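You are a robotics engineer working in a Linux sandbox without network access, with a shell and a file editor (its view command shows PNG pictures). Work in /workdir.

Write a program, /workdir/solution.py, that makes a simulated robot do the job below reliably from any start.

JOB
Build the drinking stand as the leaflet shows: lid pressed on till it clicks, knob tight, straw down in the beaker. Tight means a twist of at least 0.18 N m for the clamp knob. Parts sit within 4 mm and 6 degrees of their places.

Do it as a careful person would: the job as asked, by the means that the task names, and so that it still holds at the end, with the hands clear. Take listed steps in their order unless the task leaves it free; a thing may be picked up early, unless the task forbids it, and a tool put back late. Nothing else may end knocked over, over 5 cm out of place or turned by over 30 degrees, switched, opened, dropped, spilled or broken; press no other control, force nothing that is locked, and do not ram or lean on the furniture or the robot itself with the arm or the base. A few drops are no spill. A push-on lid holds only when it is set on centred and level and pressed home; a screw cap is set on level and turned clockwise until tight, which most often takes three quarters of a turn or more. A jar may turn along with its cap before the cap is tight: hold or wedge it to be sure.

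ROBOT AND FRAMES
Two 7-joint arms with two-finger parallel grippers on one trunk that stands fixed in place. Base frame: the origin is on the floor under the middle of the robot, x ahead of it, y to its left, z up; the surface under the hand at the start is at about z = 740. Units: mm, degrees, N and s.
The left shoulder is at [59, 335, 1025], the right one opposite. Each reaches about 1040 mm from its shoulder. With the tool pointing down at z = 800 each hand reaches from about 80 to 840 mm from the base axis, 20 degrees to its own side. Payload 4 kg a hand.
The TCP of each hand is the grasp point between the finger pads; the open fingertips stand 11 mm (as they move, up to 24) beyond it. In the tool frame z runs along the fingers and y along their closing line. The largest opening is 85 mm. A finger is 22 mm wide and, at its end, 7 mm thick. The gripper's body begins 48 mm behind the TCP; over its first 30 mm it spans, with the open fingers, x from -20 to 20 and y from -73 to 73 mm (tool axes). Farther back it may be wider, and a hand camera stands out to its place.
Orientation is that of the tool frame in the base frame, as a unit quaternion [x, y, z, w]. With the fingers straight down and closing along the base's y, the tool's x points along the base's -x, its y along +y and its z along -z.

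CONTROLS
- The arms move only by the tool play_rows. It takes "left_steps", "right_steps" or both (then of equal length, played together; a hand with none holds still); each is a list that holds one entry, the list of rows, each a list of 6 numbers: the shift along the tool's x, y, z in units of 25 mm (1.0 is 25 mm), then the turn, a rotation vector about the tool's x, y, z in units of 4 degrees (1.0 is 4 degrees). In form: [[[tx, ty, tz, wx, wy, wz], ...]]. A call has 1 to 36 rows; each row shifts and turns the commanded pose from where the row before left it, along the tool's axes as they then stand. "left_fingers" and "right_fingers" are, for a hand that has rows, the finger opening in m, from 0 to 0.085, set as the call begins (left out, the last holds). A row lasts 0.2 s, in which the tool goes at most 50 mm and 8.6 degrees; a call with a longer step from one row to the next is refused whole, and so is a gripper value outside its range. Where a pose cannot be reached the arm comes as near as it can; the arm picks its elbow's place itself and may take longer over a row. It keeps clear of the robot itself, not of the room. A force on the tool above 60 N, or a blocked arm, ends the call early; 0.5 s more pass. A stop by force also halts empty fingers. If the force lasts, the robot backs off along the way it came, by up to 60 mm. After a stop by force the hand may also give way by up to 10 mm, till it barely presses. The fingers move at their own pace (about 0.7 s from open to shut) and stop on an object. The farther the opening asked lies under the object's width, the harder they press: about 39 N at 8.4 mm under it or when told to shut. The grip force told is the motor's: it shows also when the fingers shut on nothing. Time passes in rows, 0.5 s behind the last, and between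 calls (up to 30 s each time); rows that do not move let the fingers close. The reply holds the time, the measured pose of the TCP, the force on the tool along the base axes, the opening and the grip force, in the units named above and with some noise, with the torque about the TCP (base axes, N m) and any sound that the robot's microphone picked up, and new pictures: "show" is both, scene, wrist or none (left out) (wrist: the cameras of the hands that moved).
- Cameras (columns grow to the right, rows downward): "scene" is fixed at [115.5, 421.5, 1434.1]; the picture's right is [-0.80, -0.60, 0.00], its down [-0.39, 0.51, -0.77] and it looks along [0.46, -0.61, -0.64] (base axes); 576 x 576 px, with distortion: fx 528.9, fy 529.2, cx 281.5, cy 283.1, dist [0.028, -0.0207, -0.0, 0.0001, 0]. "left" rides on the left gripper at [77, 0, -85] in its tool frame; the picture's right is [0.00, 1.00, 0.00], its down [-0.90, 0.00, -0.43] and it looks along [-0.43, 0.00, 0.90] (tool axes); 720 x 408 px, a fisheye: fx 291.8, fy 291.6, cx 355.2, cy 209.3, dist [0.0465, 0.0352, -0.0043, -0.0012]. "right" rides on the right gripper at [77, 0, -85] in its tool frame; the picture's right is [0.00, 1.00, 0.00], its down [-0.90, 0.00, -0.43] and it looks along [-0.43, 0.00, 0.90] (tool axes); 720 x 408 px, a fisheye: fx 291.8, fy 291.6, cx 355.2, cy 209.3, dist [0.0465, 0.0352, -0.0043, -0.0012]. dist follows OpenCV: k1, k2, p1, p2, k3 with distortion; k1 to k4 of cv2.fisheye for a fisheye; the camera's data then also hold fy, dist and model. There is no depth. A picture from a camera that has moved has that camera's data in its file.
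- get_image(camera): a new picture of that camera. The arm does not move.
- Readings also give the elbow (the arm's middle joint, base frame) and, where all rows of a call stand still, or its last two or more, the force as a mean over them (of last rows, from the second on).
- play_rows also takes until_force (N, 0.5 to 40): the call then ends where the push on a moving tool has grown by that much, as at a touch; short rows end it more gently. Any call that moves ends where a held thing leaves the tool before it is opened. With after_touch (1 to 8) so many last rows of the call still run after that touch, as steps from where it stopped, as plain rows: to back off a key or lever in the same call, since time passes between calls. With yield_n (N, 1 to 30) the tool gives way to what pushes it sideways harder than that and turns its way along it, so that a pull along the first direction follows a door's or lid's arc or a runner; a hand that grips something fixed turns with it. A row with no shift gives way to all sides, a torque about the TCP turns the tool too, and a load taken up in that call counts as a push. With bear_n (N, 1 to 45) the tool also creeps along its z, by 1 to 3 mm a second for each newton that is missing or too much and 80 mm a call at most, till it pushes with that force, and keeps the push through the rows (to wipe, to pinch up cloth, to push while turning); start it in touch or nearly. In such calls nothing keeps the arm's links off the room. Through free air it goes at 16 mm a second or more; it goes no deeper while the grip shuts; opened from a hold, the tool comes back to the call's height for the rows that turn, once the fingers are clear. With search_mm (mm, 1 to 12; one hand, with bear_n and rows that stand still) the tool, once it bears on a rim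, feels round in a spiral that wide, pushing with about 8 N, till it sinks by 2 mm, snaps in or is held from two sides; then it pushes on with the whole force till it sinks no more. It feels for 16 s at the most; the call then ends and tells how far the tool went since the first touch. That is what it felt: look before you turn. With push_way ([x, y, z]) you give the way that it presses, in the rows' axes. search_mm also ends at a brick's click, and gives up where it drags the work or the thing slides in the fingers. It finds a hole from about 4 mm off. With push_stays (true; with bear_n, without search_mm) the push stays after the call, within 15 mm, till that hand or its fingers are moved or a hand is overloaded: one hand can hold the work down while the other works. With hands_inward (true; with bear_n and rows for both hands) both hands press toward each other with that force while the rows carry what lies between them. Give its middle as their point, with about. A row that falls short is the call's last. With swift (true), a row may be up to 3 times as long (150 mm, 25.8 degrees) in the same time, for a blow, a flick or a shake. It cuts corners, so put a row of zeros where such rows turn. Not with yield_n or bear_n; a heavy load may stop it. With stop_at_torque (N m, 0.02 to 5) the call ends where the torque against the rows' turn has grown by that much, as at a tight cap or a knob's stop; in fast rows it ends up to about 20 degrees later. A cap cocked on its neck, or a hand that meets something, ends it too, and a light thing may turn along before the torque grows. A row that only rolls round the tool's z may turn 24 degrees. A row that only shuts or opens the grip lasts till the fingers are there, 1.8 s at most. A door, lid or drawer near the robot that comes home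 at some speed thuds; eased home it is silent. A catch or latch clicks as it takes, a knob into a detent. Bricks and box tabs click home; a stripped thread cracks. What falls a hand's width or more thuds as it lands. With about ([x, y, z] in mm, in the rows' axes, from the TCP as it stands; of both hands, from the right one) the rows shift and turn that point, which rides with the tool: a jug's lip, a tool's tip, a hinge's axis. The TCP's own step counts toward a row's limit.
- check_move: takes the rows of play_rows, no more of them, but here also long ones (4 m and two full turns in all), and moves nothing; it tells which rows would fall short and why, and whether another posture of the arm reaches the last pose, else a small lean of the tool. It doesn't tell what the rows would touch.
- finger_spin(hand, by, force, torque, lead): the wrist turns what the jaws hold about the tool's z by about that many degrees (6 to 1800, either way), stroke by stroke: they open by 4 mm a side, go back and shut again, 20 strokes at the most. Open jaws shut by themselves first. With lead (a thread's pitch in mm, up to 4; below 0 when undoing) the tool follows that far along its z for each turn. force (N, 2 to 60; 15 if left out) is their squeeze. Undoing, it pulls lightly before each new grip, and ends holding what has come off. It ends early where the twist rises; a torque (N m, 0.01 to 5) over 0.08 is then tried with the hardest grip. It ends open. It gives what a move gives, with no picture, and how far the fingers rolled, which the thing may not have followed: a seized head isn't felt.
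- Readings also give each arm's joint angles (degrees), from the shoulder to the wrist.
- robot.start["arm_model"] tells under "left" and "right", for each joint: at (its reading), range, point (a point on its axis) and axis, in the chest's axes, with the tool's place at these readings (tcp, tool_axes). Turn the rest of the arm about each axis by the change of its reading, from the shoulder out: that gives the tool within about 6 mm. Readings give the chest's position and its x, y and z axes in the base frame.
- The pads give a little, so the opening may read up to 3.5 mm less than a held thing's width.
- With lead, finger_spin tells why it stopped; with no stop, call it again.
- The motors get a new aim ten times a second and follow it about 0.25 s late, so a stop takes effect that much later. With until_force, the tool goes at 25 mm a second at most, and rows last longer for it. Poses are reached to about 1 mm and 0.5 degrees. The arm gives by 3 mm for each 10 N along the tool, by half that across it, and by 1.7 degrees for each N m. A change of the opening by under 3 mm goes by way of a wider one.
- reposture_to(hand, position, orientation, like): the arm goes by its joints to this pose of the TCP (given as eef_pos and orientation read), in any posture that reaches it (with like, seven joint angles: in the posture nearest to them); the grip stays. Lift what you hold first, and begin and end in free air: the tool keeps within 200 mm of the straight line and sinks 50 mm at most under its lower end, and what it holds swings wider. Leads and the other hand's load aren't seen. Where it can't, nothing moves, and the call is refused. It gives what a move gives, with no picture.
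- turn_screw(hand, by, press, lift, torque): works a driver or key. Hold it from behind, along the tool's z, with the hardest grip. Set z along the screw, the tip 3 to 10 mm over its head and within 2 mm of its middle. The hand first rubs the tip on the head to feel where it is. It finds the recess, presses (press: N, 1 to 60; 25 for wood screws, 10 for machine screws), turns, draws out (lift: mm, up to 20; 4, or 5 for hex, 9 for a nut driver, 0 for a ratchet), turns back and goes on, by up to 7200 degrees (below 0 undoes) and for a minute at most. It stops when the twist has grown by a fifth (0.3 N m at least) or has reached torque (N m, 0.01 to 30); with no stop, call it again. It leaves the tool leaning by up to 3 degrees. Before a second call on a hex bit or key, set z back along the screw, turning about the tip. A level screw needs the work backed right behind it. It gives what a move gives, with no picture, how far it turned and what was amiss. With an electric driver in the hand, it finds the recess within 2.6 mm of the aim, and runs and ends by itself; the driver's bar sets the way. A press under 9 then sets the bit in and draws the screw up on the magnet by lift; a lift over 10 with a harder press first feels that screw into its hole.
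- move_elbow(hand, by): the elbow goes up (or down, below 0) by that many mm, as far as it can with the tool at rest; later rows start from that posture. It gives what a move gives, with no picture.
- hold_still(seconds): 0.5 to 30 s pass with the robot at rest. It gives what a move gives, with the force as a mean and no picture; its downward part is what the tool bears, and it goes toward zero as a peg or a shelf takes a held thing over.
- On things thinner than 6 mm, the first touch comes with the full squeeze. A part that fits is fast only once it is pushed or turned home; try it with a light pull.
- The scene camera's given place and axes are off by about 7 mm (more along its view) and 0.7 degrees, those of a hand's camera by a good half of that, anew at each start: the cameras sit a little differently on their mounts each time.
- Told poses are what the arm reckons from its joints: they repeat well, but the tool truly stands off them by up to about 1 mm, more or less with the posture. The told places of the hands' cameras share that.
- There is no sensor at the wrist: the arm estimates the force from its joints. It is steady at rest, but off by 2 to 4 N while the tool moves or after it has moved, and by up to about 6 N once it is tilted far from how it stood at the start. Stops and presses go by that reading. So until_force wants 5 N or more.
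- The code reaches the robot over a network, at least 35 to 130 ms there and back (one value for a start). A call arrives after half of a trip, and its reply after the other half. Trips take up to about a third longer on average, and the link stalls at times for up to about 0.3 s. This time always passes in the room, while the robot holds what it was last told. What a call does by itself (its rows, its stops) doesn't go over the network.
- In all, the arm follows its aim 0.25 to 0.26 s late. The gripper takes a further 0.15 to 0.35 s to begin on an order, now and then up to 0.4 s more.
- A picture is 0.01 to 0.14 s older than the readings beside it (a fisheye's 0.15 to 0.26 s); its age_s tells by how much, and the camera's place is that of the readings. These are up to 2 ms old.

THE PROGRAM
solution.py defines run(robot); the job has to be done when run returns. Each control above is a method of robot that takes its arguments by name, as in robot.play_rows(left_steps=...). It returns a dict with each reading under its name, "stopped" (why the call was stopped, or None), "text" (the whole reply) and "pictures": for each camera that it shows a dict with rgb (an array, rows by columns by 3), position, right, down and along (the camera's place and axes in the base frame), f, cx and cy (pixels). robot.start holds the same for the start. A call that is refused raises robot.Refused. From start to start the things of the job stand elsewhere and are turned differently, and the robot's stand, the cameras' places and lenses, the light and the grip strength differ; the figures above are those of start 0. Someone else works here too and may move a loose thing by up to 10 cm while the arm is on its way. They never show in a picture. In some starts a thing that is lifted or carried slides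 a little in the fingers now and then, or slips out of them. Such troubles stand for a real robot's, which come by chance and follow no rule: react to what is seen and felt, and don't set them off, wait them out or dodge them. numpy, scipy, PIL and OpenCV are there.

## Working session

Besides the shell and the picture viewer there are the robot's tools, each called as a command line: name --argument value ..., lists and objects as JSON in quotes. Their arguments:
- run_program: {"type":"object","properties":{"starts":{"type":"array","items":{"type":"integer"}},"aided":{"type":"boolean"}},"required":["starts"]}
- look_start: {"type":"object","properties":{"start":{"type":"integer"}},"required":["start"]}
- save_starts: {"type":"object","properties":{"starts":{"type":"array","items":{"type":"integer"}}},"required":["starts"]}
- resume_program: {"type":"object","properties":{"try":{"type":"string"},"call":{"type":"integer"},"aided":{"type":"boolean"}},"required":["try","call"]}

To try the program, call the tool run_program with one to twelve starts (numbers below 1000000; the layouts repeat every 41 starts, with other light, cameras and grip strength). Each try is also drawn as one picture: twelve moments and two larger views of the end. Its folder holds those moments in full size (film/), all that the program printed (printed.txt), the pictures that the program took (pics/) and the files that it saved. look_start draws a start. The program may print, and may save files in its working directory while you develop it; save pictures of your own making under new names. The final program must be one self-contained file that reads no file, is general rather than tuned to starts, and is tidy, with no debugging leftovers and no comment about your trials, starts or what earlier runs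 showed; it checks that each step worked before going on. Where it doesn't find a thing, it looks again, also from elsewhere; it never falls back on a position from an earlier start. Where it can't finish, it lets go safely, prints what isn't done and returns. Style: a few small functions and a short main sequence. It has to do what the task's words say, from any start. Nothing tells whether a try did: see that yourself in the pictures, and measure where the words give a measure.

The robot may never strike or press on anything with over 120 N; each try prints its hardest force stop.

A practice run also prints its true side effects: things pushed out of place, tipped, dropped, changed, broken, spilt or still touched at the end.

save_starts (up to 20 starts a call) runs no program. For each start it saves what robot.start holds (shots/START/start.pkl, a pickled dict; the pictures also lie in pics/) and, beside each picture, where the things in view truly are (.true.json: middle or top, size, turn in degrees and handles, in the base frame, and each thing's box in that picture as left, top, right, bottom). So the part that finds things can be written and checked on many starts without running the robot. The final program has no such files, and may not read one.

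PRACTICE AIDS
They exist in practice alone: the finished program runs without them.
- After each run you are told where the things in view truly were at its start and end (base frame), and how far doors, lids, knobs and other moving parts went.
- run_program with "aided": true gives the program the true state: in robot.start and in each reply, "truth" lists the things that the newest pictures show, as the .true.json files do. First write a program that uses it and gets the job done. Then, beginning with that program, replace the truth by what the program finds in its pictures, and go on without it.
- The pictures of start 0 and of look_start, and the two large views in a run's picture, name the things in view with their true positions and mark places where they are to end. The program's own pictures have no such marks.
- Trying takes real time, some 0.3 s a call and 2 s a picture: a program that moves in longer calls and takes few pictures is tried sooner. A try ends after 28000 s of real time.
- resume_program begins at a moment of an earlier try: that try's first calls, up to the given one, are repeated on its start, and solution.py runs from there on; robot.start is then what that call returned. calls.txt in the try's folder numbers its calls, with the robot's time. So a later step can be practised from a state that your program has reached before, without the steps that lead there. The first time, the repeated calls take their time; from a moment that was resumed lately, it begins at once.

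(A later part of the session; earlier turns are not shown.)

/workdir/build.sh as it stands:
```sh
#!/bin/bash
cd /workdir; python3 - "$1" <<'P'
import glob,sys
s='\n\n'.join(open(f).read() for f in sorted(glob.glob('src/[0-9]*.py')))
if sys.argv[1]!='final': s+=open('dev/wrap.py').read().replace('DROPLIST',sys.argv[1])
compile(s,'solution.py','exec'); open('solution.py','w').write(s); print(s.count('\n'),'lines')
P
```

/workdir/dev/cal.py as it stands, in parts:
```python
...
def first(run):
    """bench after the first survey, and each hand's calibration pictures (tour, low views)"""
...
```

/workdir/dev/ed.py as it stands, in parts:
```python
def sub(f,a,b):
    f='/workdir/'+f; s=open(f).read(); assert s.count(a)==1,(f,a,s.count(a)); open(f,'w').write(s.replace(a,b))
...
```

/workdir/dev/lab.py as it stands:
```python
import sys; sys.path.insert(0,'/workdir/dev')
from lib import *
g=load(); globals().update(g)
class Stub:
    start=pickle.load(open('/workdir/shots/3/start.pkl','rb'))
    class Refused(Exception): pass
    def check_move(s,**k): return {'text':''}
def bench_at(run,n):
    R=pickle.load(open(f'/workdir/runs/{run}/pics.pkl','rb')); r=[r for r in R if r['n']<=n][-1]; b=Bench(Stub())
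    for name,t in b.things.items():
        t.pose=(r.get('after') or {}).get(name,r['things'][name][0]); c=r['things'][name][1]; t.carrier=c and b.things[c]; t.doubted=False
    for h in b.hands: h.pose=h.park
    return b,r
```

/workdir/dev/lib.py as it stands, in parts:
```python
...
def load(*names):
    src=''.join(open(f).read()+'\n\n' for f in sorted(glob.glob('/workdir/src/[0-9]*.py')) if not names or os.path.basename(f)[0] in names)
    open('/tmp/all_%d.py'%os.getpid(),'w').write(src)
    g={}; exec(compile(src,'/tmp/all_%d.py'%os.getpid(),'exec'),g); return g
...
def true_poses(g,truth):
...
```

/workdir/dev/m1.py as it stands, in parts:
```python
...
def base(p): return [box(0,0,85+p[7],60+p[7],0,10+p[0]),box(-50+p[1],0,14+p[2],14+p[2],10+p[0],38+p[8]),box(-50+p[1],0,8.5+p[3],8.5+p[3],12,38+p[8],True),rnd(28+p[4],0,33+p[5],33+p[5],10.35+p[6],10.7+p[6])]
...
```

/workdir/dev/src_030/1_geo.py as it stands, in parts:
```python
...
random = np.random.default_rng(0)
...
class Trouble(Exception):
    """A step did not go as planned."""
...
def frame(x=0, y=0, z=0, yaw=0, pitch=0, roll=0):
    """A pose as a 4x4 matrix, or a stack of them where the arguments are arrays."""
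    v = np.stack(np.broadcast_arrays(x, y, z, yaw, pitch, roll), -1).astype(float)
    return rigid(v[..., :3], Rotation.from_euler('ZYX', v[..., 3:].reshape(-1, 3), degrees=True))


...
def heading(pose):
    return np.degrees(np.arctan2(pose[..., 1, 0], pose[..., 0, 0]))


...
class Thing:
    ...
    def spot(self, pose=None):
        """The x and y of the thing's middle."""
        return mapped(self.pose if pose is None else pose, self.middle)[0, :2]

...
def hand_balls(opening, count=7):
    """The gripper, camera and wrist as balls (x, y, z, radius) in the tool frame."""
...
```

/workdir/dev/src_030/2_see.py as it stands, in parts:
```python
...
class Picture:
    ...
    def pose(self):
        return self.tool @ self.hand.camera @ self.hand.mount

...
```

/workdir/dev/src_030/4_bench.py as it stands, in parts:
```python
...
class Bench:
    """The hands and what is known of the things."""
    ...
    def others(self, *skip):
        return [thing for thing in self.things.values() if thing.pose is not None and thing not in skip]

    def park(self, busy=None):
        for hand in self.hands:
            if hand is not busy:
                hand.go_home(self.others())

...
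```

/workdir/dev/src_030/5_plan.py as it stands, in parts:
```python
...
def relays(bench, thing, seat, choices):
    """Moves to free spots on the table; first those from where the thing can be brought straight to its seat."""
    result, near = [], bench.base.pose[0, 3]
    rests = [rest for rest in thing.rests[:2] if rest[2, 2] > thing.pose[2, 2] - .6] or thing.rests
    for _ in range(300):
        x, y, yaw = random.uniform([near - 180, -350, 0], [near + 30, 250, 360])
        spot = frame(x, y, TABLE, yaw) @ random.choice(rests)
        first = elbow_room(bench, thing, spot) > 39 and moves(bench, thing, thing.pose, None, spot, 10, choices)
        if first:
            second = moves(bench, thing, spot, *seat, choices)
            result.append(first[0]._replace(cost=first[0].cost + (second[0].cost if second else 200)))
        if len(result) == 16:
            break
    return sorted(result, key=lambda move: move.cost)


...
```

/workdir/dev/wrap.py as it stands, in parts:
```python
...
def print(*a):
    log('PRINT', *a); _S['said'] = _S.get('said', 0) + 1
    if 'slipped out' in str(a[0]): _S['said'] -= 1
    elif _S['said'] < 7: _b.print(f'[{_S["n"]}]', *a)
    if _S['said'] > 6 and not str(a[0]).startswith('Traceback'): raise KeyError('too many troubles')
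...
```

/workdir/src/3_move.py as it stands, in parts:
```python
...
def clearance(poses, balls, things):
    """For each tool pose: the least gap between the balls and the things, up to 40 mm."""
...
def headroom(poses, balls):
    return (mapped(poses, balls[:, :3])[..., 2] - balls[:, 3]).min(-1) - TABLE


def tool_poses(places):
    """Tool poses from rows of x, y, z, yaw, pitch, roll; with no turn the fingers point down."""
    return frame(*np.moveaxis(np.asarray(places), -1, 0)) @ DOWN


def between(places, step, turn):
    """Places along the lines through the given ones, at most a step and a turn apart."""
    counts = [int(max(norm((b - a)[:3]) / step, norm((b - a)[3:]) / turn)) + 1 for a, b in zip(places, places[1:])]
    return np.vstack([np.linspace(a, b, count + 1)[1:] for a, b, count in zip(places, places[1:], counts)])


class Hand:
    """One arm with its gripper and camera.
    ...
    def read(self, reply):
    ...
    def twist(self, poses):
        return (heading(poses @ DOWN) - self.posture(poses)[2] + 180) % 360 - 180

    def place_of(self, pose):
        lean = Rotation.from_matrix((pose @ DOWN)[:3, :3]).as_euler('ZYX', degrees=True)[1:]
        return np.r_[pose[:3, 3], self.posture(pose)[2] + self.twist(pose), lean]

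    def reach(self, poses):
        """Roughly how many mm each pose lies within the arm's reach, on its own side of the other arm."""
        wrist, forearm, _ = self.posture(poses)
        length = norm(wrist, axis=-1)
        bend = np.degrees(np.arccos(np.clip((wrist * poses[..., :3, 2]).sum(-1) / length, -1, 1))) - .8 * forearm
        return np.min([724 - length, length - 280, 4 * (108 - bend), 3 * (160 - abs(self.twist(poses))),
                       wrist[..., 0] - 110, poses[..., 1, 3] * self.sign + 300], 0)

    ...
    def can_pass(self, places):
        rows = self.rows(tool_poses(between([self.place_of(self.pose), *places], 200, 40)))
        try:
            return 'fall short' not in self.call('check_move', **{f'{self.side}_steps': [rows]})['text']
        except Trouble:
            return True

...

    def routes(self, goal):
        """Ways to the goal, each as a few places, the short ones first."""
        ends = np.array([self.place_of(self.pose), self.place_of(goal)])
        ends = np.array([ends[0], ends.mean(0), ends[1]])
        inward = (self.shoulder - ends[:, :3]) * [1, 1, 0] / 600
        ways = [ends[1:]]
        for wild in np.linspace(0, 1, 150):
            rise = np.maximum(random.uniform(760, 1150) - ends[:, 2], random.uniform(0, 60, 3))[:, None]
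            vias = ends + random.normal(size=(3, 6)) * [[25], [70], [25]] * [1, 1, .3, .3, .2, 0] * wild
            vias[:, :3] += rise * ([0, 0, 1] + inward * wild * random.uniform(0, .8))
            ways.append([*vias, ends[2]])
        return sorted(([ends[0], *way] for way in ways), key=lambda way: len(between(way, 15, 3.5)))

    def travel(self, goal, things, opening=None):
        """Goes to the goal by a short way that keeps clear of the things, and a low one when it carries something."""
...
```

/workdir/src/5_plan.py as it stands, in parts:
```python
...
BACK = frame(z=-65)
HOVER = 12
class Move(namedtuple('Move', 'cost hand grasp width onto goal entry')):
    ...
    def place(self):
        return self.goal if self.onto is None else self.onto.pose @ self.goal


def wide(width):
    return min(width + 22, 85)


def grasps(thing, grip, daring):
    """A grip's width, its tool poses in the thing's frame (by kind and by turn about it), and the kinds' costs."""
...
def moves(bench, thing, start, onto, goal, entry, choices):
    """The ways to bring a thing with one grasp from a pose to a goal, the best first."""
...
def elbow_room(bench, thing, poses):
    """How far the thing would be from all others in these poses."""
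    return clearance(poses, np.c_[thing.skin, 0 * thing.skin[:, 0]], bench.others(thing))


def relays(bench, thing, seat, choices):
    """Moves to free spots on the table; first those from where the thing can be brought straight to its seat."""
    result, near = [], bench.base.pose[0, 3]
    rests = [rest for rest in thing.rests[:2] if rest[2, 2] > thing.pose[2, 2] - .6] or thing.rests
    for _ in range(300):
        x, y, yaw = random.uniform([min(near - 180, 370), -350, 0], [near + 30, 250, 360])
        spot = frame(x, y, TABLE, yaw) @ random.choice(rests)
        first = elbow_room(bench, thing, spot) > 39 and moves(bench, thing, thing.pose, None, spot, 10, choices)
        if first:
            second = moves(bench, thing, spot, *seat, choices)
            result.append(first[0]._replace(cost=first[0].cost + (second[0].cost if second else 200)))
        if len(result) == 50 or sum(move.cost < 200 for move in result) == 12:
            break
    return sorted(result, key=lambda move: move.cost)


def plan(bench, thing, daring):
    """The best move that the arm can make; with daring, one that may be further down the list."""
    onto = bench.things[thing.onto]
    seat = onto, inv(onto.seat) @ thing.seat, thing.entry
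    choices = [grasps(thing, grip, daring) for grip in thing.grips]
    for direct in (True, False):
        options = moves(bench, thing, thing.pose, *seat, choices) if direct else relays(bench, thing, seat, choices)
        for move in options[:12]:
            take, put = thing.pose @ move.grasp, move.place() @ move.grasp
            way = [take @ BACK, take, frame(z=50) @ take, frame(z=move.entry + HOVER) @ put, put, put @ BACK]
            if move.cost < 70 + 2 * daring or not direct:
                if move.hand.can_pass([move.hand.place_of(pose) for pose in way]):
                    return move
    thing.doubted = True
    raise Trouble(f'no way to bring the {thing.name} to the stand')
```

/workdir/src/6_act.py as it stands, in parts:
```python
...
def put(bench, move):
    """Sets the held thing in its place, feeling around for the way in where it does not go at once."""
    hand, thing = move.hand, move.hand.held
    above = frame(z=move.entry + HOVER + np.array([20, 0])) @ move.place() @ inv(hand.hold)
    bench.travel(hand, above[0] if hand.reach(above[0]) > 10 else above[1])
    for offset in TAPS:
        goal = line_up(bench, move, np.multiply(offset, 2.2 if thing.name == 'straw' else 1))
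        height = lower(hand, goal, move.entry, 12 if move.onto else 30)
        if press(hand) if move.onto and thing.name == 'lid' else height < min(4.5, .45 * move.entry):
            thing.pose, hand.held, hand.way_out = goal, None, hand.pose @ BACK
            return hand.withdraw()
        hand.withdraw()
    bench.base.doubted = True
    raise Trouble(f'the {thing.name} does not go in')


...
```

```bash
cd /workdir; cat > /tmp/r.py <<'E'
import sys; sys.path.insert(0,'/workdir/dev')
from lab import *
def layout(s):
    T={}
    for f in sorted(glob.glob(f'/workdir/shots/{s}/pics/*.true.json')): T.update(true_poses(g,json.load(open(f))['things']))
    return T
def play(self,poses,opening=None,**k):
    self.pose=poses[-1]
    if opening is not None: self.opening=opening
Hand.play=play
def go_home(self,things): self.pose=self.park
Hand.go_home=go_home
s=sys.argv[1]; T=layout(s); b=Bench(Stub()); c=(T['base']@frame(50))[:2,3]
print('leaflet' in T)
if 'leaflet' not in T: T['leaflet']=frame(c[0]+255,c[1]+60,740,-92)@frame(0,-29,133,90,-63)
for n,t in b.things.items(): t.pose=T.get(n); t.doubted=False; print(n, None if t.pose is None else (t.spot().round(), heading(t.pose).round()))
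for h in b.hands: h.pose=h.park
if s!='0':
  b.things['post'].pose=b.base.pose@b.things['post'].seat
  t=b.things['ring']
  for a in range(3):
    b.park(); m=plan(b,t,4*a); h=m.hand; take=t.pose@m.grasp; print(m.cost,h.side,h.place_of(take).round(),h.reach(take),h.place_of(m.place()@m.grasp).round())
    try:
        b.travel(h,take@BACK,wide(m.width)); print('got there')
        lifts=frame(z=np.arange(50,231,30)); h.pose=lifts[np.argmax(elbow_room(b,t,lifts@t.pose)>18)]@take
        h.held,h.width,h.hold,h.opening=t,m.width,inv(m.grasp),m.width
        above=frame(z=m.entry+HOVER+np.array([20,0]))@m.place()@m.grasp; print(h.pose[:3,3],h.reach(h.pose),h.reach(above), h.twist(h.pose), h.twist(above))
        goal=above[0] if h.reach(above[0])>10 else above[1]
        balls=h.balls(12)
        for way in h.routes(goal)[::10]:
            poses = tool_poses(np.vstack([way[0], between(way, 15, 3.5)])); gaps=clearance(poses,balls,b.others(t)); r=h.reach(poses)
            print(len(poses), r.min().round(), r.argmin(), gaps.min().round(), gaps.argmin())
        b.travel(h,goal)
    except Trouble as e: print(e)
    h.held=None
E
python3 /tmp/r.py 20; python3 /tmp/r.py 0
```

```text
False
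leaflet (array([882., -79.]), np.float64(-2.0))
block (array([ 719., -410.]), np.float64(-95.0))
base (array([ 660., -140.]), np.float64(-90.0))
post (array([ 722., -380.]), np.float64(-95.0))
ring (array([666.,  60.]), np.float64(157.0))
spacer (array([816.,  -3.]), np.float64(-64.0))
beaker (array([721., 247.]), np.float64(-95.0))
lid (array([494.,   7.]), np.float64(6.0))
guide (array([ 521., -528.]), np.float64(81.0))
knob (array([ 622., -428.]), np.float64(113.0))
straw (array([ 715., -448.]), np.float64(-95.0))
31.527854180640514 right [677.  55. 768. -23. -30.  -0.] 70.81662246516498 [ 660. -127.  812. -270.  -30.    0.]
got there
[677.16  55.26 817.83] 68.06164066216922 [79.81 86.65] 96.33942779874667 [-113.45 -114.18]
73 -119.0 36 -5.0 48
77 -195.0 41 8.0 63
79 -108.0 39 -10.0 47
80 -101.0 42 -2.0 53
80 -151.0 32 31.0 79
83 -133.0 42 10.0 27
84 -169.0 46 24.0 68
85 -145.0 46 31.0 84
88 -192.0 53 2.0 34
89 -99.0 51 31.0 88
91 -82.0 40 14.0 56
93 -118.0 53 31.0 92
95 -207.0 53 31.0 94
100 -138.0 58 31.0 99
106 -100.0 53 31.0 105
108 -162.0 62 31.0 107
no free way for the right arm
33.33253747561177 right [677.  55. 768. -23. -30.  -0.] 70.81662246516498 [ 660. -127.  812. -270.  -30.    0.]
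got there
[677.16  55.26 817.83] 68.06164066216922 [79.81 86.65] 96.33942779874667 [-113.45 -114.18]
73 -119.0 36 -5.0 48
77 -146.0 39 -3.0 58
78 -139.0 37 18.0 30
79 -151.0 37 -2.0 32
80 -160.0 35 31.0 79
81 -180.0 44 11.0 60
83 -114.0 47 12.0 24
86 -132.0 46 26.0 59
87 -161.0 50 31.0 86
90 -153.0 53 31.0 89
93 -139.0 51 31.0 92
95 -112.0 49 31.0 94
97 -140.0 55 31.0 96
99 -153.0 52 31.0 98
107 -166.0 59 31.0 106
111 -189.0 68 31.0 110
no free way for the right arm
32.487331591353936 right [677.  55. 768. -23. -30.  -0.] 70.81662246516498 [ 660. -127.  812. -270.  -30.    0.]
got there
[677.16  55.26 817.83] 68.06164066216922 [79.81 86.65] 96.33942779874667 [-113.45 -114.18]
73 -119.0 36 -5.0 48
77 -100.0 42 9.0 51
78 -147.0 34 19.0 56
79 -131.0 38 -3.0 52
80 -128.0 40 -8.0 38
82 -170.0 45 -9.0 49
84 -127.0 45 27.0 39
86 -99.0 54 11.0 47
88 -145.0 48 31.0 87
90 -114.0 53 31.0 89
92 -92.0 57 31.0 91
95 -114.0 56 31.0 94
100 -134.0 53 31.0 99
102 -123.0 58 31.0 101
106 -153.0 61 31.0 105
115 -181.0 69 31.0 114
False
leaflet (array([782., -79.]), np.float64(-2.0))
block (array([ 515., -321.]), np.float64(-66.0))
base (array([ 560., -140.]), np.float64(-90.0))
post (array([ 503., -294.]), np.float64(-66.0))
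ring (array([421.,  22.]), np.float64(82.0))
spacer (array([593.,  42.]), np.float64(-64.0))
beaker (array([595., 109.]), np.float64(5.0))
lid (array([525., 200.]), np.float64(89.0))
guide (array([693., -42.]), np.float64(100.0))
knob (array([ 411., -212.]), np.float64(-178.0))
straw (array([ 530., -356.]), np.float64(-66.0))
```

```bash
cd /workdir; python3 - <<'E'
import sys; sys.path.insert(0,'dev')
from ed import *
s=open('src/3_move.py').read()
a=s.index('    def routes(self, goal):'); b=s.index('    def go_home(')
new='''    def routes(self, start, goal):
        """Ways between two poses, each as a few places, the short ones first."""
        ends = np.array([self.place_of(start), self.place_of(goal)])
        ends = np.array([ends[0], ends.mean(0), ends[1]])
        inward = (self.shoulder - ends[:, :3]) * [1, 1, 0] / 600
        ways = [ends[1:]]
        for wild in np.linspace(0, 1, 150):
            rise = np.maximum(random.uniform(760, 1150) - ends[:, 2], random.uniform(0, 60, 3))[:, None]
            vias = ends + random.normal(size=(3, 6)) * [[25], [70], [25]] * [1, 1, .3, .3, .2, 0] * wild
            vias[:, :3] += rise * ([0, 0, 1] + inward * wild * random.uniform(0, .8))
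            vias[1, 4:] *= 1 - wild * max(random.uniform(-2, 2), 0)
            ways.append([*vias, ends[2]])
        return sorted(([ends[0], *way] for way in ways), key=lambda way: len(between(way, 15, 3.5)))

    def free_routes(self, start, goal, balls, things):
        """The ways that keep clear of the things: first the short ones and, with a thing in the hand, the low ones."""
        options = []
        for way in self.routes(start, goal):
            poses = tool_poses(np.vstack([way[0], between(way, 15, 3.5)]))
            if options and len(poses) > min(cost for cost, _ in options):
                break
            ramp = np.minimum(np.arange(len(poses)), np.arange(len(poses))[::-1])
            reach = self.reach(poses)
            if reach.min() < min(0, reach[0] - 5, reach[-1] - 5):
                continue
            heights = headroom(poses, balls)
            gaps = np.minimum(clearance(poses, balls, things), heights)
            if (gaps > np.minimum(12, min(gaps[0], gaps[-1]) - 3 + 2 * ramp)).all():
                lofty = (heights - heights.min()).sum() / 100 if self.held else 0
                options.append((len(poses) + np.maximum(35 - gaps, 0).sum() / 6 + lofty, way))
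        return [way for _, way in sorted(options, key=lambda option: option[0])]

    def travel(self, goal, things, opening=None):
        for way in self.free_routes(self.pose, goal, self.balls(max(self.opening, opening or 0)), things)[:4]:
            if self.can_pass(way[1:]):
                return self.play(tool_poses(between(way, 30, 7)), opening)
        raise Trouble(f'no free way for the {self.side} arm')

'''
open('src/3_move.py','w').write(s[:a]+new+s[b:])
s=open('src/5_plan.py').read()
a=s.index('def plan(')
new='''def feasible(bench, thing, move):
    """Whether the arm reaches each station of a move and has a free way between its ends."""
    hand, take, put = move.hand, thing.pose @ move.grasp, move.place() @ move.grasp
    lifted, above = frame(z=50) @ take, frame(z=move.entry + HOVER) @ put
    return (hand.can_pass([hand.place_of(pose) for pose in (take @ BACK, take, lifted, above, put, put @ BACK)])
            and hand.free_routes(lifted, above, hand_balls(move.width), bench.others(thing)))


def plan(bench, thing, daring):
    """The best move that the arm can make; with daring, one that may be further down the list."""
    onto = bench.things[thing.onto]
    seat = onto, inv(onto.seat) @ thing.seat, thing.entry
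    choices = [grasps(thing, grip, daring) for grip in thing.grips]
    for direct in (True, False):
        options = moves(bench, thing, thing.pose, *seat, choices) if direct else relays(bench, thing, seat, choices)
        for move in options[:12]:
            if (move.cost < 70 + 2 * daring or not direct) and feasible(bench, thing, move):
                return move
    thing.doubted = True
    raise Trouble(f'no way to bring the {thing.name} to the stand')
'''
open('src/5_plan.py','w').write(s[:a]+new)
sub('dev/dry.py','c[0]+255,c[1]+60','c[0]+290,c[1]+60')
E
(python3 dev/dry.py 20 20 20 21:660,-90 21:660,-90 4 4 0 13 14 15 16 17 18 19  > /tmp/d1.txt 2>&1 &) ; python3 dev/dry.py 1 2 3 5 6 7 8 9 10 11 12 21 22 23 24 25 26 > /tmp/d2.txt 2>&1; cat /tmp/d1.txt /tmp/d2.txt; cat runs/030_start20/printed.txt
```

```text
20 base [ 660. -140.] missing []: poR13/40 riR32/30 spR12/30 beR12/50 liR21/0 guR21/0 knR2/10 stR4/20 12s
20 base [ 660. -140.] missing []: poR13/40 riR45/20 spR12/30 beR12/50 liR21/0 guR21/0 knR2/10 stR4/20 13s
20 base [ 660. -140.] missing []: poR13/40 riR32/30 spR12/30 beR12/50 liR21/0 guR21/0 knR2/10 stR4/20 12s
21:660,-90 base [660. -90.] missing []: poR12/40 riR32/30 spL9/20 beR10/40 liL28/20 guR25/10 knR1/10 stR4/20 11s
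21:660,-90 base [660. -90.] missing []: poR12/40 [no free way for the ri] [no free way for the ri] riR40/30 spL9/20 beR10/40 liL28/20 guR25/10 knR1/10 stR4/20 12s
4 base [ 610. -190.] missing []: poR5/0 riR32/30 spR11/20 beR9/40 liR21/0 guR16/0 knR2/0 stR1/10 12s
4 base [ 610. -190.] missing []: poR5/0 riR32/30 spR11/20 beR9/40 liR21/0 guR16/0 knR2/0 stR1/10 12s
0 base [ 560. -140.] missing []: poR5/0 riR30/30 spR8/10 beL9/10 liR23/10 guR25/0 knR1/0 stR2/10 13s
13 base [610. -90.] missing []: poR14/40 ri~L49/0 riR35/30 spR7/10 beR9/10 liR23/10 guR17/0 knR2/10 stR2/10 20s
14 base [ 560. -140.] missing []: poR5/10 riR32/30 spR7/0 beL9/10 liL23/10 guR17/0 knR3/10 stR2/10 13s
15 base [560.  10.] missing []: poR5/0 riR32/30 spL7/0 beL9/10 liL21/0 guR17/0 knR1/10 stR2/10 15s
16 base [ 610. -190.] missing []: poR11/0 riR32/30 spR9/20 beR9/40 liR31/20 guR16/0 knR2/0 stR2/10 12s
17 base [ 460. -140.] missing []: poR4/0 riR31/30 spL6/0 beR9/0 liR21/0 guR23/10 knR2/10 stR2/10 13s
18 base [510.  10.] missing []: poR5/0 riR47/20 spL7/0 beL9/10 liL21/0 guR17/0 knL1/0 stR2/10 13s
19 base [ 560. -140.] missing []: poR6/10 riR47/20 spR7/10 beL9/10 liL23/10 guR17/0 knL2/10 stR2/10 13s
1 base [510. -40.] missing []: poR5/0 riR66/20 spR6/0 beL9/0 liL21/0 guL17/0 knL1/0 stR1/10 14s
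2 base [ 510. -140.] missing []: poR5/10 riR32/30 spL7/10 beL9/10 liR21/0 guR20/0 knR1/10 stR2/10 14s
3 base [ 510. -140.] missing []: poR5/0 riR41/30 spR6/0 beR9/0 liR23/10 guR18/0 knR1/0 stR1/10 14s
5 base [560. -40.] missing []: poR5/0 ri~R48/0 riR32/30 spR7/10 beL9/10 liL22/0 guR17/0 knR1/10 stR2/10 18s
6 base [560. -90.] missing []: poR5/0 ri~L51/0 riR32/30 spR6/0 beL9/10 liL23/10 guR17/0 knR2/0 stR2/10 18s
7 base [ 660. -190.] missing []: poR5/0 riR69/20 spR7/10 beR9/40 liL32/30 guR17/0 knR1/10 stR4/20 12s
8 base [560. -40.] missing []: poR9/0 riR43/20 spL7/0 beL9/10 liL22/0 guR15/0 knR1/0 stR2/10 14s
9 base [ 660. -190.] missing []: poR5/0 riR51/20 spR26/10 beR9/10 liR23/10 guR16/0 knR2/10 stR4/20 12s
10 base [510. -40.] missing []: poR5/0 riR59/20 spR7/10 beR9/0 liL21/0 guL18/0 knR2/0 stR1/10 14s
11 base [510. -90.] missing []: poR5/0 ri~L50/0 riR32/30 spL7/0 beR9/0 liL21/0 guR18/0 knR1/0 stR1/10 22s
12 base [610.  10.] missing []: poR12/40 ri~L48/0 riR33/30 spL7/10 beL9/10 liR21/0 guL18/0 knR2/10 stR4/20 18s
21 base [660.  10.] missing []: poR12/40 ri~L48/0 riR33/30 spL7/10 beL10/40 liL23/10 guR41/10 knL1/10 stR7/30 16s
22 base [660.  10.] missing []: poR13/40 ri~L47/0 riR33/30 spL7/10 beL9/10 liL23/10 guL23/20 knL2/10 stR7/30 16s
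23 base [610.  10.] missing []: poR6/10 riR32/30 spL7/10 beR9/40 liL23/10 guR27/0 knL2/10 stR4/20 13s
24 base [460. -90.] missing []: poR4/0 riR31/30 spR6/0 beL9/0 liL26/10 guR27/20 knR3/10 stR1/10 14s
25 base [510. -40.] missing []: poR5/0 riL52/20 spL7/0 beR9/10 liR21/0 guR18/0 knL1/10 stR1/10 13s
26 base [610. -40.] missing []: poR14/40 ri~L48/0 riR33/30 spL7/10 beL9/10 liL23/10 guR18/0 knR2/10 stR4/20 17s
```

```bash
cd /workdir; cat > /tmp/r.py <<'E'
import sys; sys.path.insert(0,'/workdir/dev')
from lab import *
def layout(s):
    T={}
    for f in sorted(glob.glob(f'/workdir/shots/{s}/pics/*.true.json')): T.update(true_poses(g,json.load(open(f))['things']))
    return T
for spec in sys.argv[1:]:
    s,_,xy=spec.partition(':'); T=layout(s); b=Bench(Stub()); c=(T['base']@frame(50))[:2,3]
    d=np.array(eval(xy))-c if xy else np.zeros(2)
    if 'leaflet' not in T: T['leaflet']=frame(c[0]+290,c[1]+60,740,-92)@frame(0,-29,133,90,-63)
    for n,t in b.things.items(): t.pose=frame(*d)@T[n] if n in T else None; t.doubted=False
    for h in b.hands: h.pose=h.park
    b.things['post'].pose=b.base.pose@b.things['post'].seat
    t=b.things['ring']
    m=plan(b,t,0); h=m.hand; take=t.pose@m.grasp; print(m.cost,h.side,h.place_of(take).round(),h.reach(take),h.place_of(m.place()@m.grasp).round())
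    t0=time.time()
    print('to pick',[len(h.free_routes(h.park,take@BACK,hand_balls(85),b.others())) for _ in range(10)])
    h.held,h.width,h.hold,h.opening=t,m.width,inv(m.grasp),m.width
    above=frame(z=m.entry+HOVER+20)@m.place()@m.grasp
    print('carry',[len(h.free_routes(frame(z=50)@take,above,h.balls(12),b.others(t))) for _ in range(10)], time.time()-t0)
E
python3 /tmp/r.py 20 21:660,-90 4; sed -i 's/np.linspace(0, 1, 150)/np.linspace(0, 1, 400)/' src/3_move.py;  python3 /tmp/r.py 20 21:660,-90 4
```

```text
31.527854180640514 right [677.  55. 768. -23. -30.  -0.] 70.81662246516498 [ 660. -127.  812. -270.  -30.    0.]
to pick [1, 1, 1, 1, 1, 1, 1, 1, 1, 1]
carry [1, 2, 1, 0, 3, 0, 0, 2, 1, 3] 1.1481597423553467
31.67841434201771 right [614. 187. 768. -11. -30.   0.] 43.433807604629806 [ 660.  -77.  812. -270.  -30.    0.]
to pick [1, 1, 1, 1, 1, 1, 1, 1, 1, 1]
carry [1, 0, 0, 3, 0, 0, 0, 1, 3, 1] 0.9669570922851562
32.25450676952828 right [624. 113. 768.  27. -30.  -0.] 60.49293095674125 [ 610. -177.  812. -270.  -30.    0.]
to pick [1, 1, 2, 1, 1, 1, 1, 1, 1, 1]
carry [3, 7, 8, 3, 9, 6, 2, 13, 9, 7] 2.052032947540283
31.527854180640514 right [677.  55. 768. -23. -30.  -0.] 70.81662246516498 [ 660. -127.  812. -270.  -30.    0.]
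to pick [1, 1, 1, 1, 1, 1, 1, 1, 1, 1]
carry [3, 3, 6, 4, 7, 1, 3, 4, 3, 4] 2.796356201171875
31.67841434201771 right [614. 187. 768. -11. -30.   0.] 43.433807604629806 [ 660.  -77.  812. -270.  -30.    0.]
to pick [1, 1, 1, 1, 1, 1, 1, 1, 1, 1]
carry [3, 4, 2, 3, 2, 3, 1, 1, 4, 2] 2.433621644973755
32.25450676952828 right [624. 113. 768.  27. -30.  -0.] 60.49293095674125 [ 610. -177.  812. -270.  -30.    0.]
to pick [1, 1, 1, 1, 2, 2, 2, 1, 1, 1]
carry [11, 18, 16, 20, 15, 18, 12, 20, 21, 21] 5.513087511062622
```

```bash
cd /workdir; cat runs/030_start26/printed.txt; ls runs/030_start26 runs/030_start26/film; head -c 1500 runs/030_start26/calls.txt; wc -l runs/030_start26/calls.txt; ./build.sh
```

```text
Trouble: the ring is not where it was.
Trouble: the ring has slid too far in the fingers.
Trouble: the beaker slipped out.
Trouble: the beaker is not where it was.
Trouble: the beaker is not where it was.
Trouble: the beaker slipped out.
Trouble: the beaker slipped out.
Trouble: the beaker slipped out.
runs/030_start26:
calls.txt
film
film.png
pics
printed.txt
solution.py

runs/030_start26/film:
00_0s.png
01_39s.png
02_97s.png
03_143s.png
04_201s.png
05_317s.png
06_450s.png
07_704s.png
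08_839s.png
09_981s.png
10_1216s.png
11_1356s.png
1 0.2 s check_move
2 1.6 s play_rows
3 5.7 s reposture_to
4 5.8 s check_move
5 7.3 s play_rows
6 11.0 s reposture_to
7 11.1 s check_move
8 13.4 s play_rows
9 14.6 s hold_still
10 14.7 s get_image
11 14.9 s check_move
12 18.0 s play_rows
13 19.2 s hold_still
14 19.3 s get_image
15 19.5 s check_move
16 23.0 s play_rows
17 24.2 s hold_still
18 24.3 s get_image
19 31.6 s reposture_to
20 31.7 s check_move
21 33.9 s play_rows
22 35.2 s hold_still
23 35.3 s get_image
24 35.5 s check_move
25 38.6 s play_rows
26 39.9 s hold_still
27 40.0 s get_image
28 40.2 s check_move
29 43.6 s play_rows
30 44.9 s hold_still
31 45.0 s get_image
32 59.2 s check_move
33 62.0 s play_rows
34 63.2 s hold_still
35 63.4 s get_image
36 63.5 s check_move
37 67.0 s play_rows
38 68.2 s hold_still
39 68.4 s get_image
40 68.5 s check_move
41 72.0 s play_rows
42 73.2 s hold_still
43 73.3 s get_image
44 75.8 s check_move
45 78.4 s play_rows
46 80.8 s reposture_to
47 80.9 s check_move
48 85.5 s play_rows
49 86.8 s hold_still
50 86.9 s get_image
51 87.1 s check_move
52 90.5 s play_rows
53 91.8 s hold_still
54 91.9 s get_image
55 92.1 s check_move
56 95.5 s play_rows
57 96.7 s hold_still
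58 96.9 s get_image
59 99.2 s check_move
60 101.9 s play_rows
61 104.6 s reposture_to
62 105.5 s check_move
63 105.6 s check_move
64 110.9 s play_rows
65 112.1 s hold_still
66 112.2 s get_image
67 113.2 s play_rows
68 116.5 s play_rows
69 117.8 s hold_still
70 117.9 s get_image
71 118.8 s play_rows
72 120.8 s play_rows
73 122.4 s pla654 runs/030_start26/calls.txt
1324 lines
```

run_program --starts '[26,21,22]' --aided true

```text
start 26: the program ran to its end; ended at 747 s after 334 calls; force stops 0; side effects: none; picture: runs/032_start26/film.png
truly, at the start (base frame, mm): square post middle [747.0, -272.0, 831.0], turned -114.0 degrees; beaker ring middle [494.0, 262.0, 748.0], turned 134.0 degrees; spacer tube middle [611.0, 87.0, 790.0], turned -115.0 degrees; slim beaker middle [648.0, 342.0, 796.0], turned 4.0 degrees; straw guide middle [466.0, -300.0, 748.0], turned 179.0 degrees; steel straw middle [718.0, -333.0, 857.0], turned -114.0 degrees; beaker lid middle [577.0, 469.0, 752.0], turned -64.0 degrees; clamp knob middle [537.0, -500.0, 752.0], turned 169.0 degrees; stand base middle [610.0, -40.0, 759.0], turned -90.0 degrees; parts block middle [734.0, -299.0, 755.0], turned -114.0 degrees
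truly, at the end (base frame, mm): square post middle [610.0, 10.0, 839.0], turned 0.0 degrees; beaker ring middle [610.0, -39.0, 792.0], turned -90.0 degrees; spacer tube middle [610.0, 10.0, 850.0], turned 180.0 degrees; slim beaker middle [609.0, -68.0, 808.0], turned -48.0 degrees; straw guide middle [610.0, -27.0, 908.0], turned -90.0 degrees; steel straw middle [610.0, -69.0, 869.0], turned -88.0 degrees; beaker lid middle [609.0, -68.0, 870.0], turned -99.0 degrees; clamp knob middle [610.0, 10.0, 928.0], turned 167.0 degrees
po-2.8 ri-0.1 ri-0.6 sp-0.1 be-0.4 li0.7 gu-0.8 kn-0.4 st0.3 | cpu 57

start 21: the program ran to its end; ended at 831 s after 483 calls; force stops 0; side effects: ds ring on the floor; picture: runs/032_start21/film.png
truly, at the start (base frame, mm): square post middle [752.0, -213.0, 831.0], turned -96.0 degrees; beaker ring middle [602.0, 289.0, 748.0], turned 169.0 degrees; spacer tube middle [639.0, 187.0, 790.0], turned -58.0 degrees; slim beaker middle [798.0, 152.0, 796.0], turned 180.0 degrees; straw guide middle [605.0, -268.0, 748.0], turned 15.0 degrees; steel straw middle [744.0, -281.0, 857.0], turned -96.0 degrees; beaker lid middle [756.0, 409.0, 752.0], turned -39.0 degrees; clamp knob middle [522.0, -31.0, 752.0], turned 116.0 degrees; stand base middle [660.0, 10.0, 759.0], turned -90.0 degrees; parts block middle [749.0, -243.0, 755.0], turned -96.0 degrees
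truly, at the end (base frame, mm): square post middle [660.0, 60.0, 839.0], turned 0.0 degrees; beaker ring middle [268.0, -247.0, 8.0], turned -70.0 degrees; spacer tube middle [639.0, 187.0, 790.0], turned -58.0 degrees; slim beaker middle [798.0, 152.0, 796.0], turned 180.0 degrees; straw guide middle [605.0, -268.0, 748.0], turned 15.0 degrees; steel straw middle [743.0, -281.0, 857.0], turned -96.0 degrees; beaker lid middle [756.0, 409.0, 752.0], turned -39.0 degrees; clamp knob middle [522.0, -31.0, 752.0], turned 116.0 degrees
[171] Trouble: the ring is not to be seen.
[223] Trouble: the ring is not to be seen.
[275] Trouble: the ring is not to be seen.
[327] Trouble: the ring is not to be seen.
[379] Trouble: the ring is not to be seen.
[431] Trouble: the ring is not to be seen.
KeyError('too many troubles')
po-0.1 ri-1.3 | cpu 100

start 22: the program ran to its end; ended at 904 s after 444 calls; force stops 0; side effects: none; picture: runs/032_start22/film.png
truly, at the start (base frame, mm): square post middle [768.0, -252.0, 831.0], turned -73.0 degrees; beaker ring middle [524.0, 237.0, 748.0], turned 136.0 degrees; spacer tube middle [673.0, 241.0, 790.0], turned -86.0 degrees; slim beaker middle [730.0, 319.0, 796.0], turned 113.0 degrees; straw guide middle [572.0, -243.0, 748.0], turned -71.0 degrees; steel straw middle [786.0, -317.0, 857.0], turned -73.0 degrees; beaker lid middle [649.0, 427.0, 752.0], turned -89.0 degrees; clamp knob middle [544.0, -146.0, 752.0], turned -66.0 degrees; stand base middle [660.0, 10.0, 759.0], turned -90.0 degrees; parts block middle [777.0, -280.0, 755.0], turned -73.0 degrees
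truly, at the end (base frame, mm): square post middle [660.0, 60.0, 839.0], turned 1.0 degrees; beaker ring middle [661.0, 11.0, 792.0], turned -88.0 degrees; spacer tube middle [660.0, 60.0, 850.0], turned -89.0 degrees; slim beaker middle [660.0, -18.0, 808.0], turned 59.0 degrees; straw guide middle [660.0, 23.0, 908.0], turned -89.0 degrees; steel straw middle [661.0, -19.0, 869.0], turned -23.0 degrees; beaker lid middle [660.0, -18.0, 870.0], turned -81.0 degrees; clamp knob middle [660.0, 60.0, 928.0], turned -74.0 degrees
[80] Trouble: nothing is under the post.
po15.4 po-4.0 po-0.2 ri-0.2 ri-0.1 sp-0.4 be-0.4 li2.1 gu-0.1 kn0.1 st0.3 | cpu 81
```

```bash
cd /workdir; dev/L 032_start21 60 130 'at (left|right)' 220; echo; dev/L 032_start22 60 115 'at (left|right)' 220
```

```text
[61] reposture_to left [ 350. 470.3 1100.1] op 85.1 F [0.9, 0.3, 0.4] []
[62] PLAN post right cost 11 onto base take [ 745.5 -211.2 878.4 -186.6 40. 0. ] put [659.4 53.9 886.4 -89.8 40. -0. ]
[66] see post 1.34/0.72 n162 ERR [ 0.8 -0.1 0.2] yaw -0.3 
[66] see block 0.83/0.68 0.24/0.11 0.32/0.21 0.52/0.33 0.51/0.32 n119 ERR [ 0. -0.1 -0.2] yaw -0.1 
[70] see post 1.35/0.72 n61 ERR [ 0.1 -0.3 0.2] yaw 0.0 
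[70] see block 1.01/0.71 n73 ERR [ 0. -0.1 -0.2] yaw -0.1 
[77] see post held 1.22/0.63 1.22/0.63 1.25/0.68 1.25/0.68 1.25/0.68 n36 ERR [-0.1 -0.3 -0.8] yaw -0.2 slid 0.2
[77] see base 1.00/0.82 n53 ERR [-0.5 -0.1 0. ] yaw 0.2 
[80] see post held 1.20/0.63 1.19/0.62 1.25/0.68 1.26/0.69 1.25/0.69 n36 ERR [ 0.4 -0.1 -0.4] yaw -0.6 slid 0.0
[80] see base 1.02/0.80 n51 ERR [-0.5 -0.1 0. ] yaw 0.2 
[82] play_rows right [659.8 54. 886.4] op 16.1 F [0.2, -0.4, 0.7] TOUCH []
[82] lower post -0.1
[86] see base 1.11/0.83 0.47/0.14 0.68/0.36 n186 ERR [ 0.5 -0.7 0. ] yaw 0.3 
[86] seated post True 1.15/0.65 n163 ERR [-0.1 -0.2 0.2] yaw 0.6 rel [-0.3 -0.4 0. 0. 0. 0.4]
[89] reposture_to right [ 349.5 -469.9 1100.6] op 38.4 F [0.6, 1.3, 0.6] []
[90] PLAN ring left cost 48 onto None take [620.1 280.5 767.7 164.6 0. 0. ] put [ 411.9 -111.6 767.7 125.6 0. 0. ]
[94] see ring 1.05/0.48 1.45/0.70 1.45/0.70 n263 ERR [-0.4 -0.8 -0. ] yaw -0.1 
[98] see ring 1.35/0.65 n218 ERR [-0.2 -0.6 -0. ] yaw -0.2 
[105] see ring held 1.33/0.64 1.33/0.64 1.36/0.66 1.36/0.66 1.23/0.55 n133 ERR [-0.1 0.5 -1.2] yaw -0.4 tilt1 slid 0.4
[108] see ring held 1.34/0.65 1.34/0.64 1.36/0.66 1.36/0.67 1.23/0.55 n133 ERR [-0.3 -0.2 -1.1] yaw -0.2 slid 0.3
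[110] play_rows left [ 412.3 -112.1 766.9] op 12.0 F [0.4, -0.1, 1.5] TOUCH []
[110] lower ring -1.3
[112] play_rows left [ 412.9 -111.6 831.7] op 34.0 F [-0.4, -0.3, -0.1] ['heard: thud']
[114] see ring 0.08/0.08 0.10/0.10 0.09/0.09 0.08/0.08 0.10/0.10 n260 ERR [132.3 151.6 740. ] yaw -164.4 
[117] reposture_to left [ 349.8 469.6 1099.7] op 34.0 F [1.5, -0.8, -0.9] []
[130] reposture_to left [ 349.6 470.7 1099.7] op 84.9 F [0.3, 0.5, 1.0] []

[60] PLAN post right cost 10 onto base take [ 762.2 -253.5 878.4 -162.9 40. 0. ] put [660.7 53.3 886.4 -90. 40. -0. ]
[64] see post 1.39/0.78 n163 ERR [0.5 0.5 0.2] yaw -0.5 
[64] see block 1.34/0.70 n134 ERR [-0.2 -0.2 -0.2] yaw -0.9 
[68] see post 1.09/0.55 n64 ERR [0.4 0.7 0.2] yaw -0.5 
[68] see block 1.42/0.79 n72 ERR [-0.2 -0.2 -0.2] yaw -0.9 
[75] see post held 1.06/0.45 1.06/0.45 1.16/0.53 1.16/0.53 1.21/0.60 n42 ERR [-0.6 1.5 -7.9] yaw 0.3 tilt1 slid 11.9
[75] see base 1.02/0.79 n66 ERR [ 0.7 -0.6 -0. ] yaw 0.0 
[78] see post held 1.07/0.47 1.23/0.66 1.23/0.66 1.19/0.59 1.21/0.63 n42 ERR [-0. 0.4 -8.4] yaw -0.4 slid 0.1
[78] see base 1.03/0.78 n72 ERR [ 0.7 -0.6 -0. ] yaw 0.0 
[80] PRINT Trouble: nothing is under the post.
[85] see post held 1.15/0.51 1.29/0.67 1.24/0.63 1.20/0.56 1.23/0.59 n42 ERR [-0.6 -0.3 -8. ] yaw 0.3 tilt1 slid 0.9
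[88] see post held 1.16/0.50 1.28/0.66 1.28/0.65 1.22/0.56 1.22/0.55 n42 ERR [-0. 0.2 -7.8] yaw 0.3 tilt1 slid 0.1
[90] play_rows right [ 763.6 -252.1 905.7] op 16.0 F [1.7, -0.4, -1.2] TOUCH []
[90] lower post 15.4
[93] see post held 1.23/0.59 1.25/0.62 1.34/0.70 1.29/0.63 1.29/0.63 n42 ERR [ 0. 0.1 -4.3] yaw -0.2 tilt1 slid 3.8
[96] see post held 1.15/0.55 1.28/0.70 1.30/0.72 1.24/0.63 1.24/0.63 n42 ERR [ 0.5 0.1 -4.7] yaw 0.5 tilt1 slid 0.1
[98] play_rows right [ 764. -251.7 882.6] op 16.0 F [1.9, -1.2, 1.6] TOUCH []
[98] lower post -4.0
[103] reposture_to right [ 349.9 -470.2 1099.5] op 38.4 F [-0.2, -0.1, 0.8] []
[104] PLAN post right cost 12 onto base take [ 764. -251.3 891.4 -163.5 30. 0. ] put [660.7 54.7 899.4 -90. 30. -0. ]
[108] see post 1.38/0.75 n156 ERR [0.7 0.4 0.2] yaw 1.2 
[108] see block 1.49/0.82 n117 ERR [ 0.1 -0.2 -0.2] yaw -0.1 
[112] see post 1.24/0.74 n148 ERR [-0.3 -0. 0.2] yaw 1.0 
[112] see block 1.42/0.81 n73 ERR [ 0.1 -0.2 -0.2] yaw -0.1 
```

View /workdir/runs/032_start21/film.png

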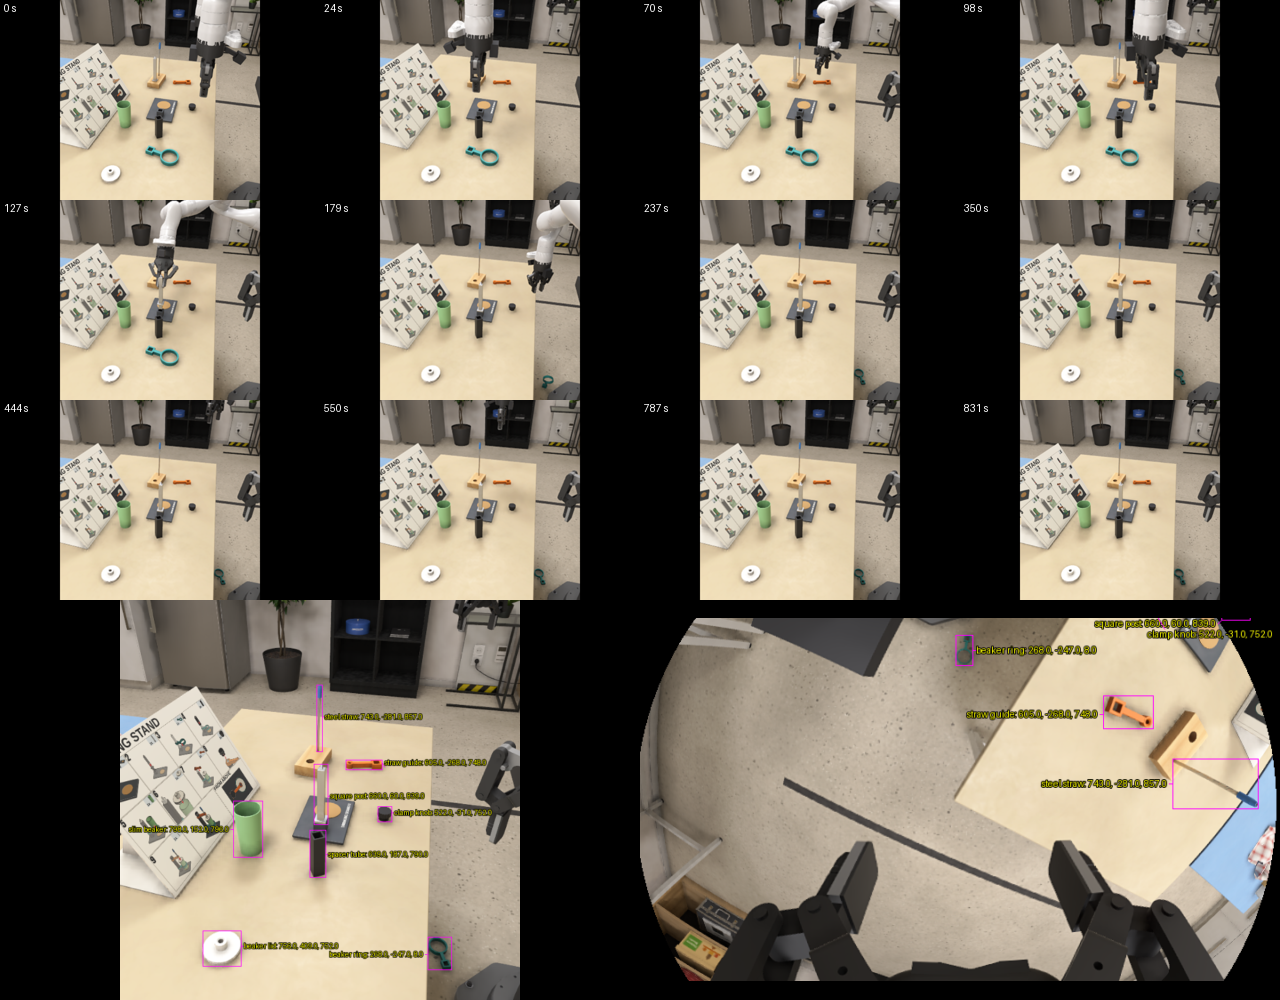

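```bash
cd /workdir; python3 - <<'E'
import sys; sys.path.insert(0,'dev')
from ed import *
sub('src/5_plan.py',"random.uniform([min(near - 180, 370), -350, 0], [near + 30, 250, 360])","random.uniform([near - 180, -350, 0], [near + 30, 250, 360])")
sub('src/6_act.py',"12 if move.onto else 30","18 if move.onto else 30")
E
ls runs/030_start26/pics | grep png | tr '\n' ' ' | head -c 3000; echo; awk '$1>195 && $1<560' runs/030_start26/calls.txt | grep -v -e check_move | awk '{printf "%s:%s ", $1, substr($4,1,4)}' | head -c 3500
```

```text
000_left.png 000_right.png 000_scene.png 012_left.png 017_left.png 022_left.png 028_right.png 033_right.png 038_right.png 043_right.png 048_right.png 053_right.png 062_left.png 067_left.png 071_left.png 082_right.png 087_right.png 095_right.png 098_right.png 105_right.png 115_left.png 120_left.png 128_left.png 131_left.png 138_left.png 154_left.png 165_right.png 170_right.png 179_right.png 185_right.png 188_right.png 203_right.png 208_right.png 217_right.png 220_right.png 227_right.png 236_left.png 240_left.png 247_left.png 251_left.png 257_left.png 266_left.png 270_left.png 286_left.png 291_left.png 295_left.png 300_right.png 304_right.png 309_right.png 315_left.png 319_left.png 323_left.png 332_right.png 336_right.png 347_right.png 355_right.png 360_right.png 373_left.png 378_left.png 382_left.png 387_right.png 391_right.png 395_right.png 401_left.png 405_left.png 409_left.png 418_right.png 422_right.png 436_left.png 440_left.png 444_left.png 449_right.png 453_right.png 457_right.png 463_left.png 467_left.png 471_left.png 479_left.png 484_left.png 499_left.png 503_left.png 507_left.png 513_right.png 517_right.png 521_right.png 526_left.png 530_left.png 535_left.png 543_left.png 547_left.png 554_left.png 559_left.png 565_left.png 573_left.png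 577_left.png 584_left.png 587_left.png 599_left.png 607_right.png 611_right.png 618_right.png 621_right.png 628_right.png 636_right.png 640_right.png 647_right.png 650_right.png 656_right.png 665_left.png 690_right.png 694_right.png 701_right.png 704_right.png 711_right.png 
196:repo 199:play 200:hold 201:get_ 202:play 203:play 204:hold 205:get_ 206:play 207:play 208:play 210:play 211:hold 212:get_ 213:play 214:hold 215:get_ 216:play 217:play 218:play 219:play 220:hold 221:get_ 223:play 224:repo 227:play 228:hold 229:get_ 230:play 231:play 232:hold 233:get_ 234:play 235:play 236:play 238:play 239:hold 240:play 241:play 243:play 244:repo 246:play 247:hold 248:get_ 250:play 251:hold 252:get_ 254:play 255:hold 256:get_ 257:repo 259:play 260:hold 261:get_ 263:play 264:hold 265:get_ 267:play 268:hold 269:get_ 270:repo 272:play 273:hold 274:get_ 276:play 277:hold 278:get_ 280:play 281:hold 282:get_ 284:play 285:repo 288:play 289:hold 290:get_ 291:play 292:play 293:hold 294:get_ 295:play 296:play 298:play 299:repo 302:play 303:hold 304:get_ 306:play 307:repo 310:play 311:hold 312:get_ 313:play 314:play 315:hold 316:get_ 317:play 318:play 319:play 320:hold 321:play 322:play 324:play 325:repo 327:play 328:hold 329:get_ 331:play 332:hold 333:get_ 335:play 336:hold 337:get_ 338:repo 340:play 341:hold 342:get_ 344:play 345:hold 346:get_ 348:play 349:hold 350:get_ 351:repo 353:play 354:hold 355:get_ 357:play 358:hold 359:get_ 361:play 362:hold 363:get_ 365:play 366:repo 369:play 370:hold 371:get_ 372:play 373:play 374:hold 375:get_ 376:play 377:play 378:play 379:hold 380:play 381:play 383:play 384:repo 386:play 387:hold 388:get_ 390:play 391:hold 392:get_ 394:play 395:hold 396:get_ 397:repo 399:play 400:hold 401:get_ 403:play 404:hold 405:get_ 407:play 408:hold 409:get_ 410:repo 412:play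 413:hold 414:get_ 416:play 417:hold 418:get_ 420:play 421:hold 422:get_ 424:play 425:repo 428:play 429:hold 430:get_ 431:play 432:play 433:hold 434:get_ 435:play 436:play 437:play 439:play 440:hold 441:play 442:play 444:play 445:repo 447:play 448:hold 449:get_ 451:play 452:hold 453:get_ 455:play 456:hold 457:get_ 458:repo 460:play 461:hold 462:get_ 464:play 465:hold 466:get_ 468:play 469:hold 470:get_ 471:repo 473:play 474:hold 475:get_ 477:play 478:hold 479:get_ 481:play 482:hold 483:get_ 485:play 486:repo 489:play 490:hold 491:get_ 492:play 493:play 494:hold 495:get_ 496:play 497:play 498:play 500:play 501:hold 502:get_ 504:play 505:hold 506:get_ 507:play 508:play 509:play 510:play 511:hold 512:get_ 514:play 515:repo 518:play 519:hold 520:get_ 521:play 522:play 523:hold 524:get_ 525:play 526:play 527:play 529:play 530:hold 531:get_ 532:play 533:hold 534:get_ 535:play 536:play 537:play 538:play 539:play 540:play 541:play 542:play 543:play 544:hold 545:get_ 547:play 548:repo 551:play 552:hold 553:get_ 554:play 555:play 556:hold 557:get_ 558:play 559:play 
```

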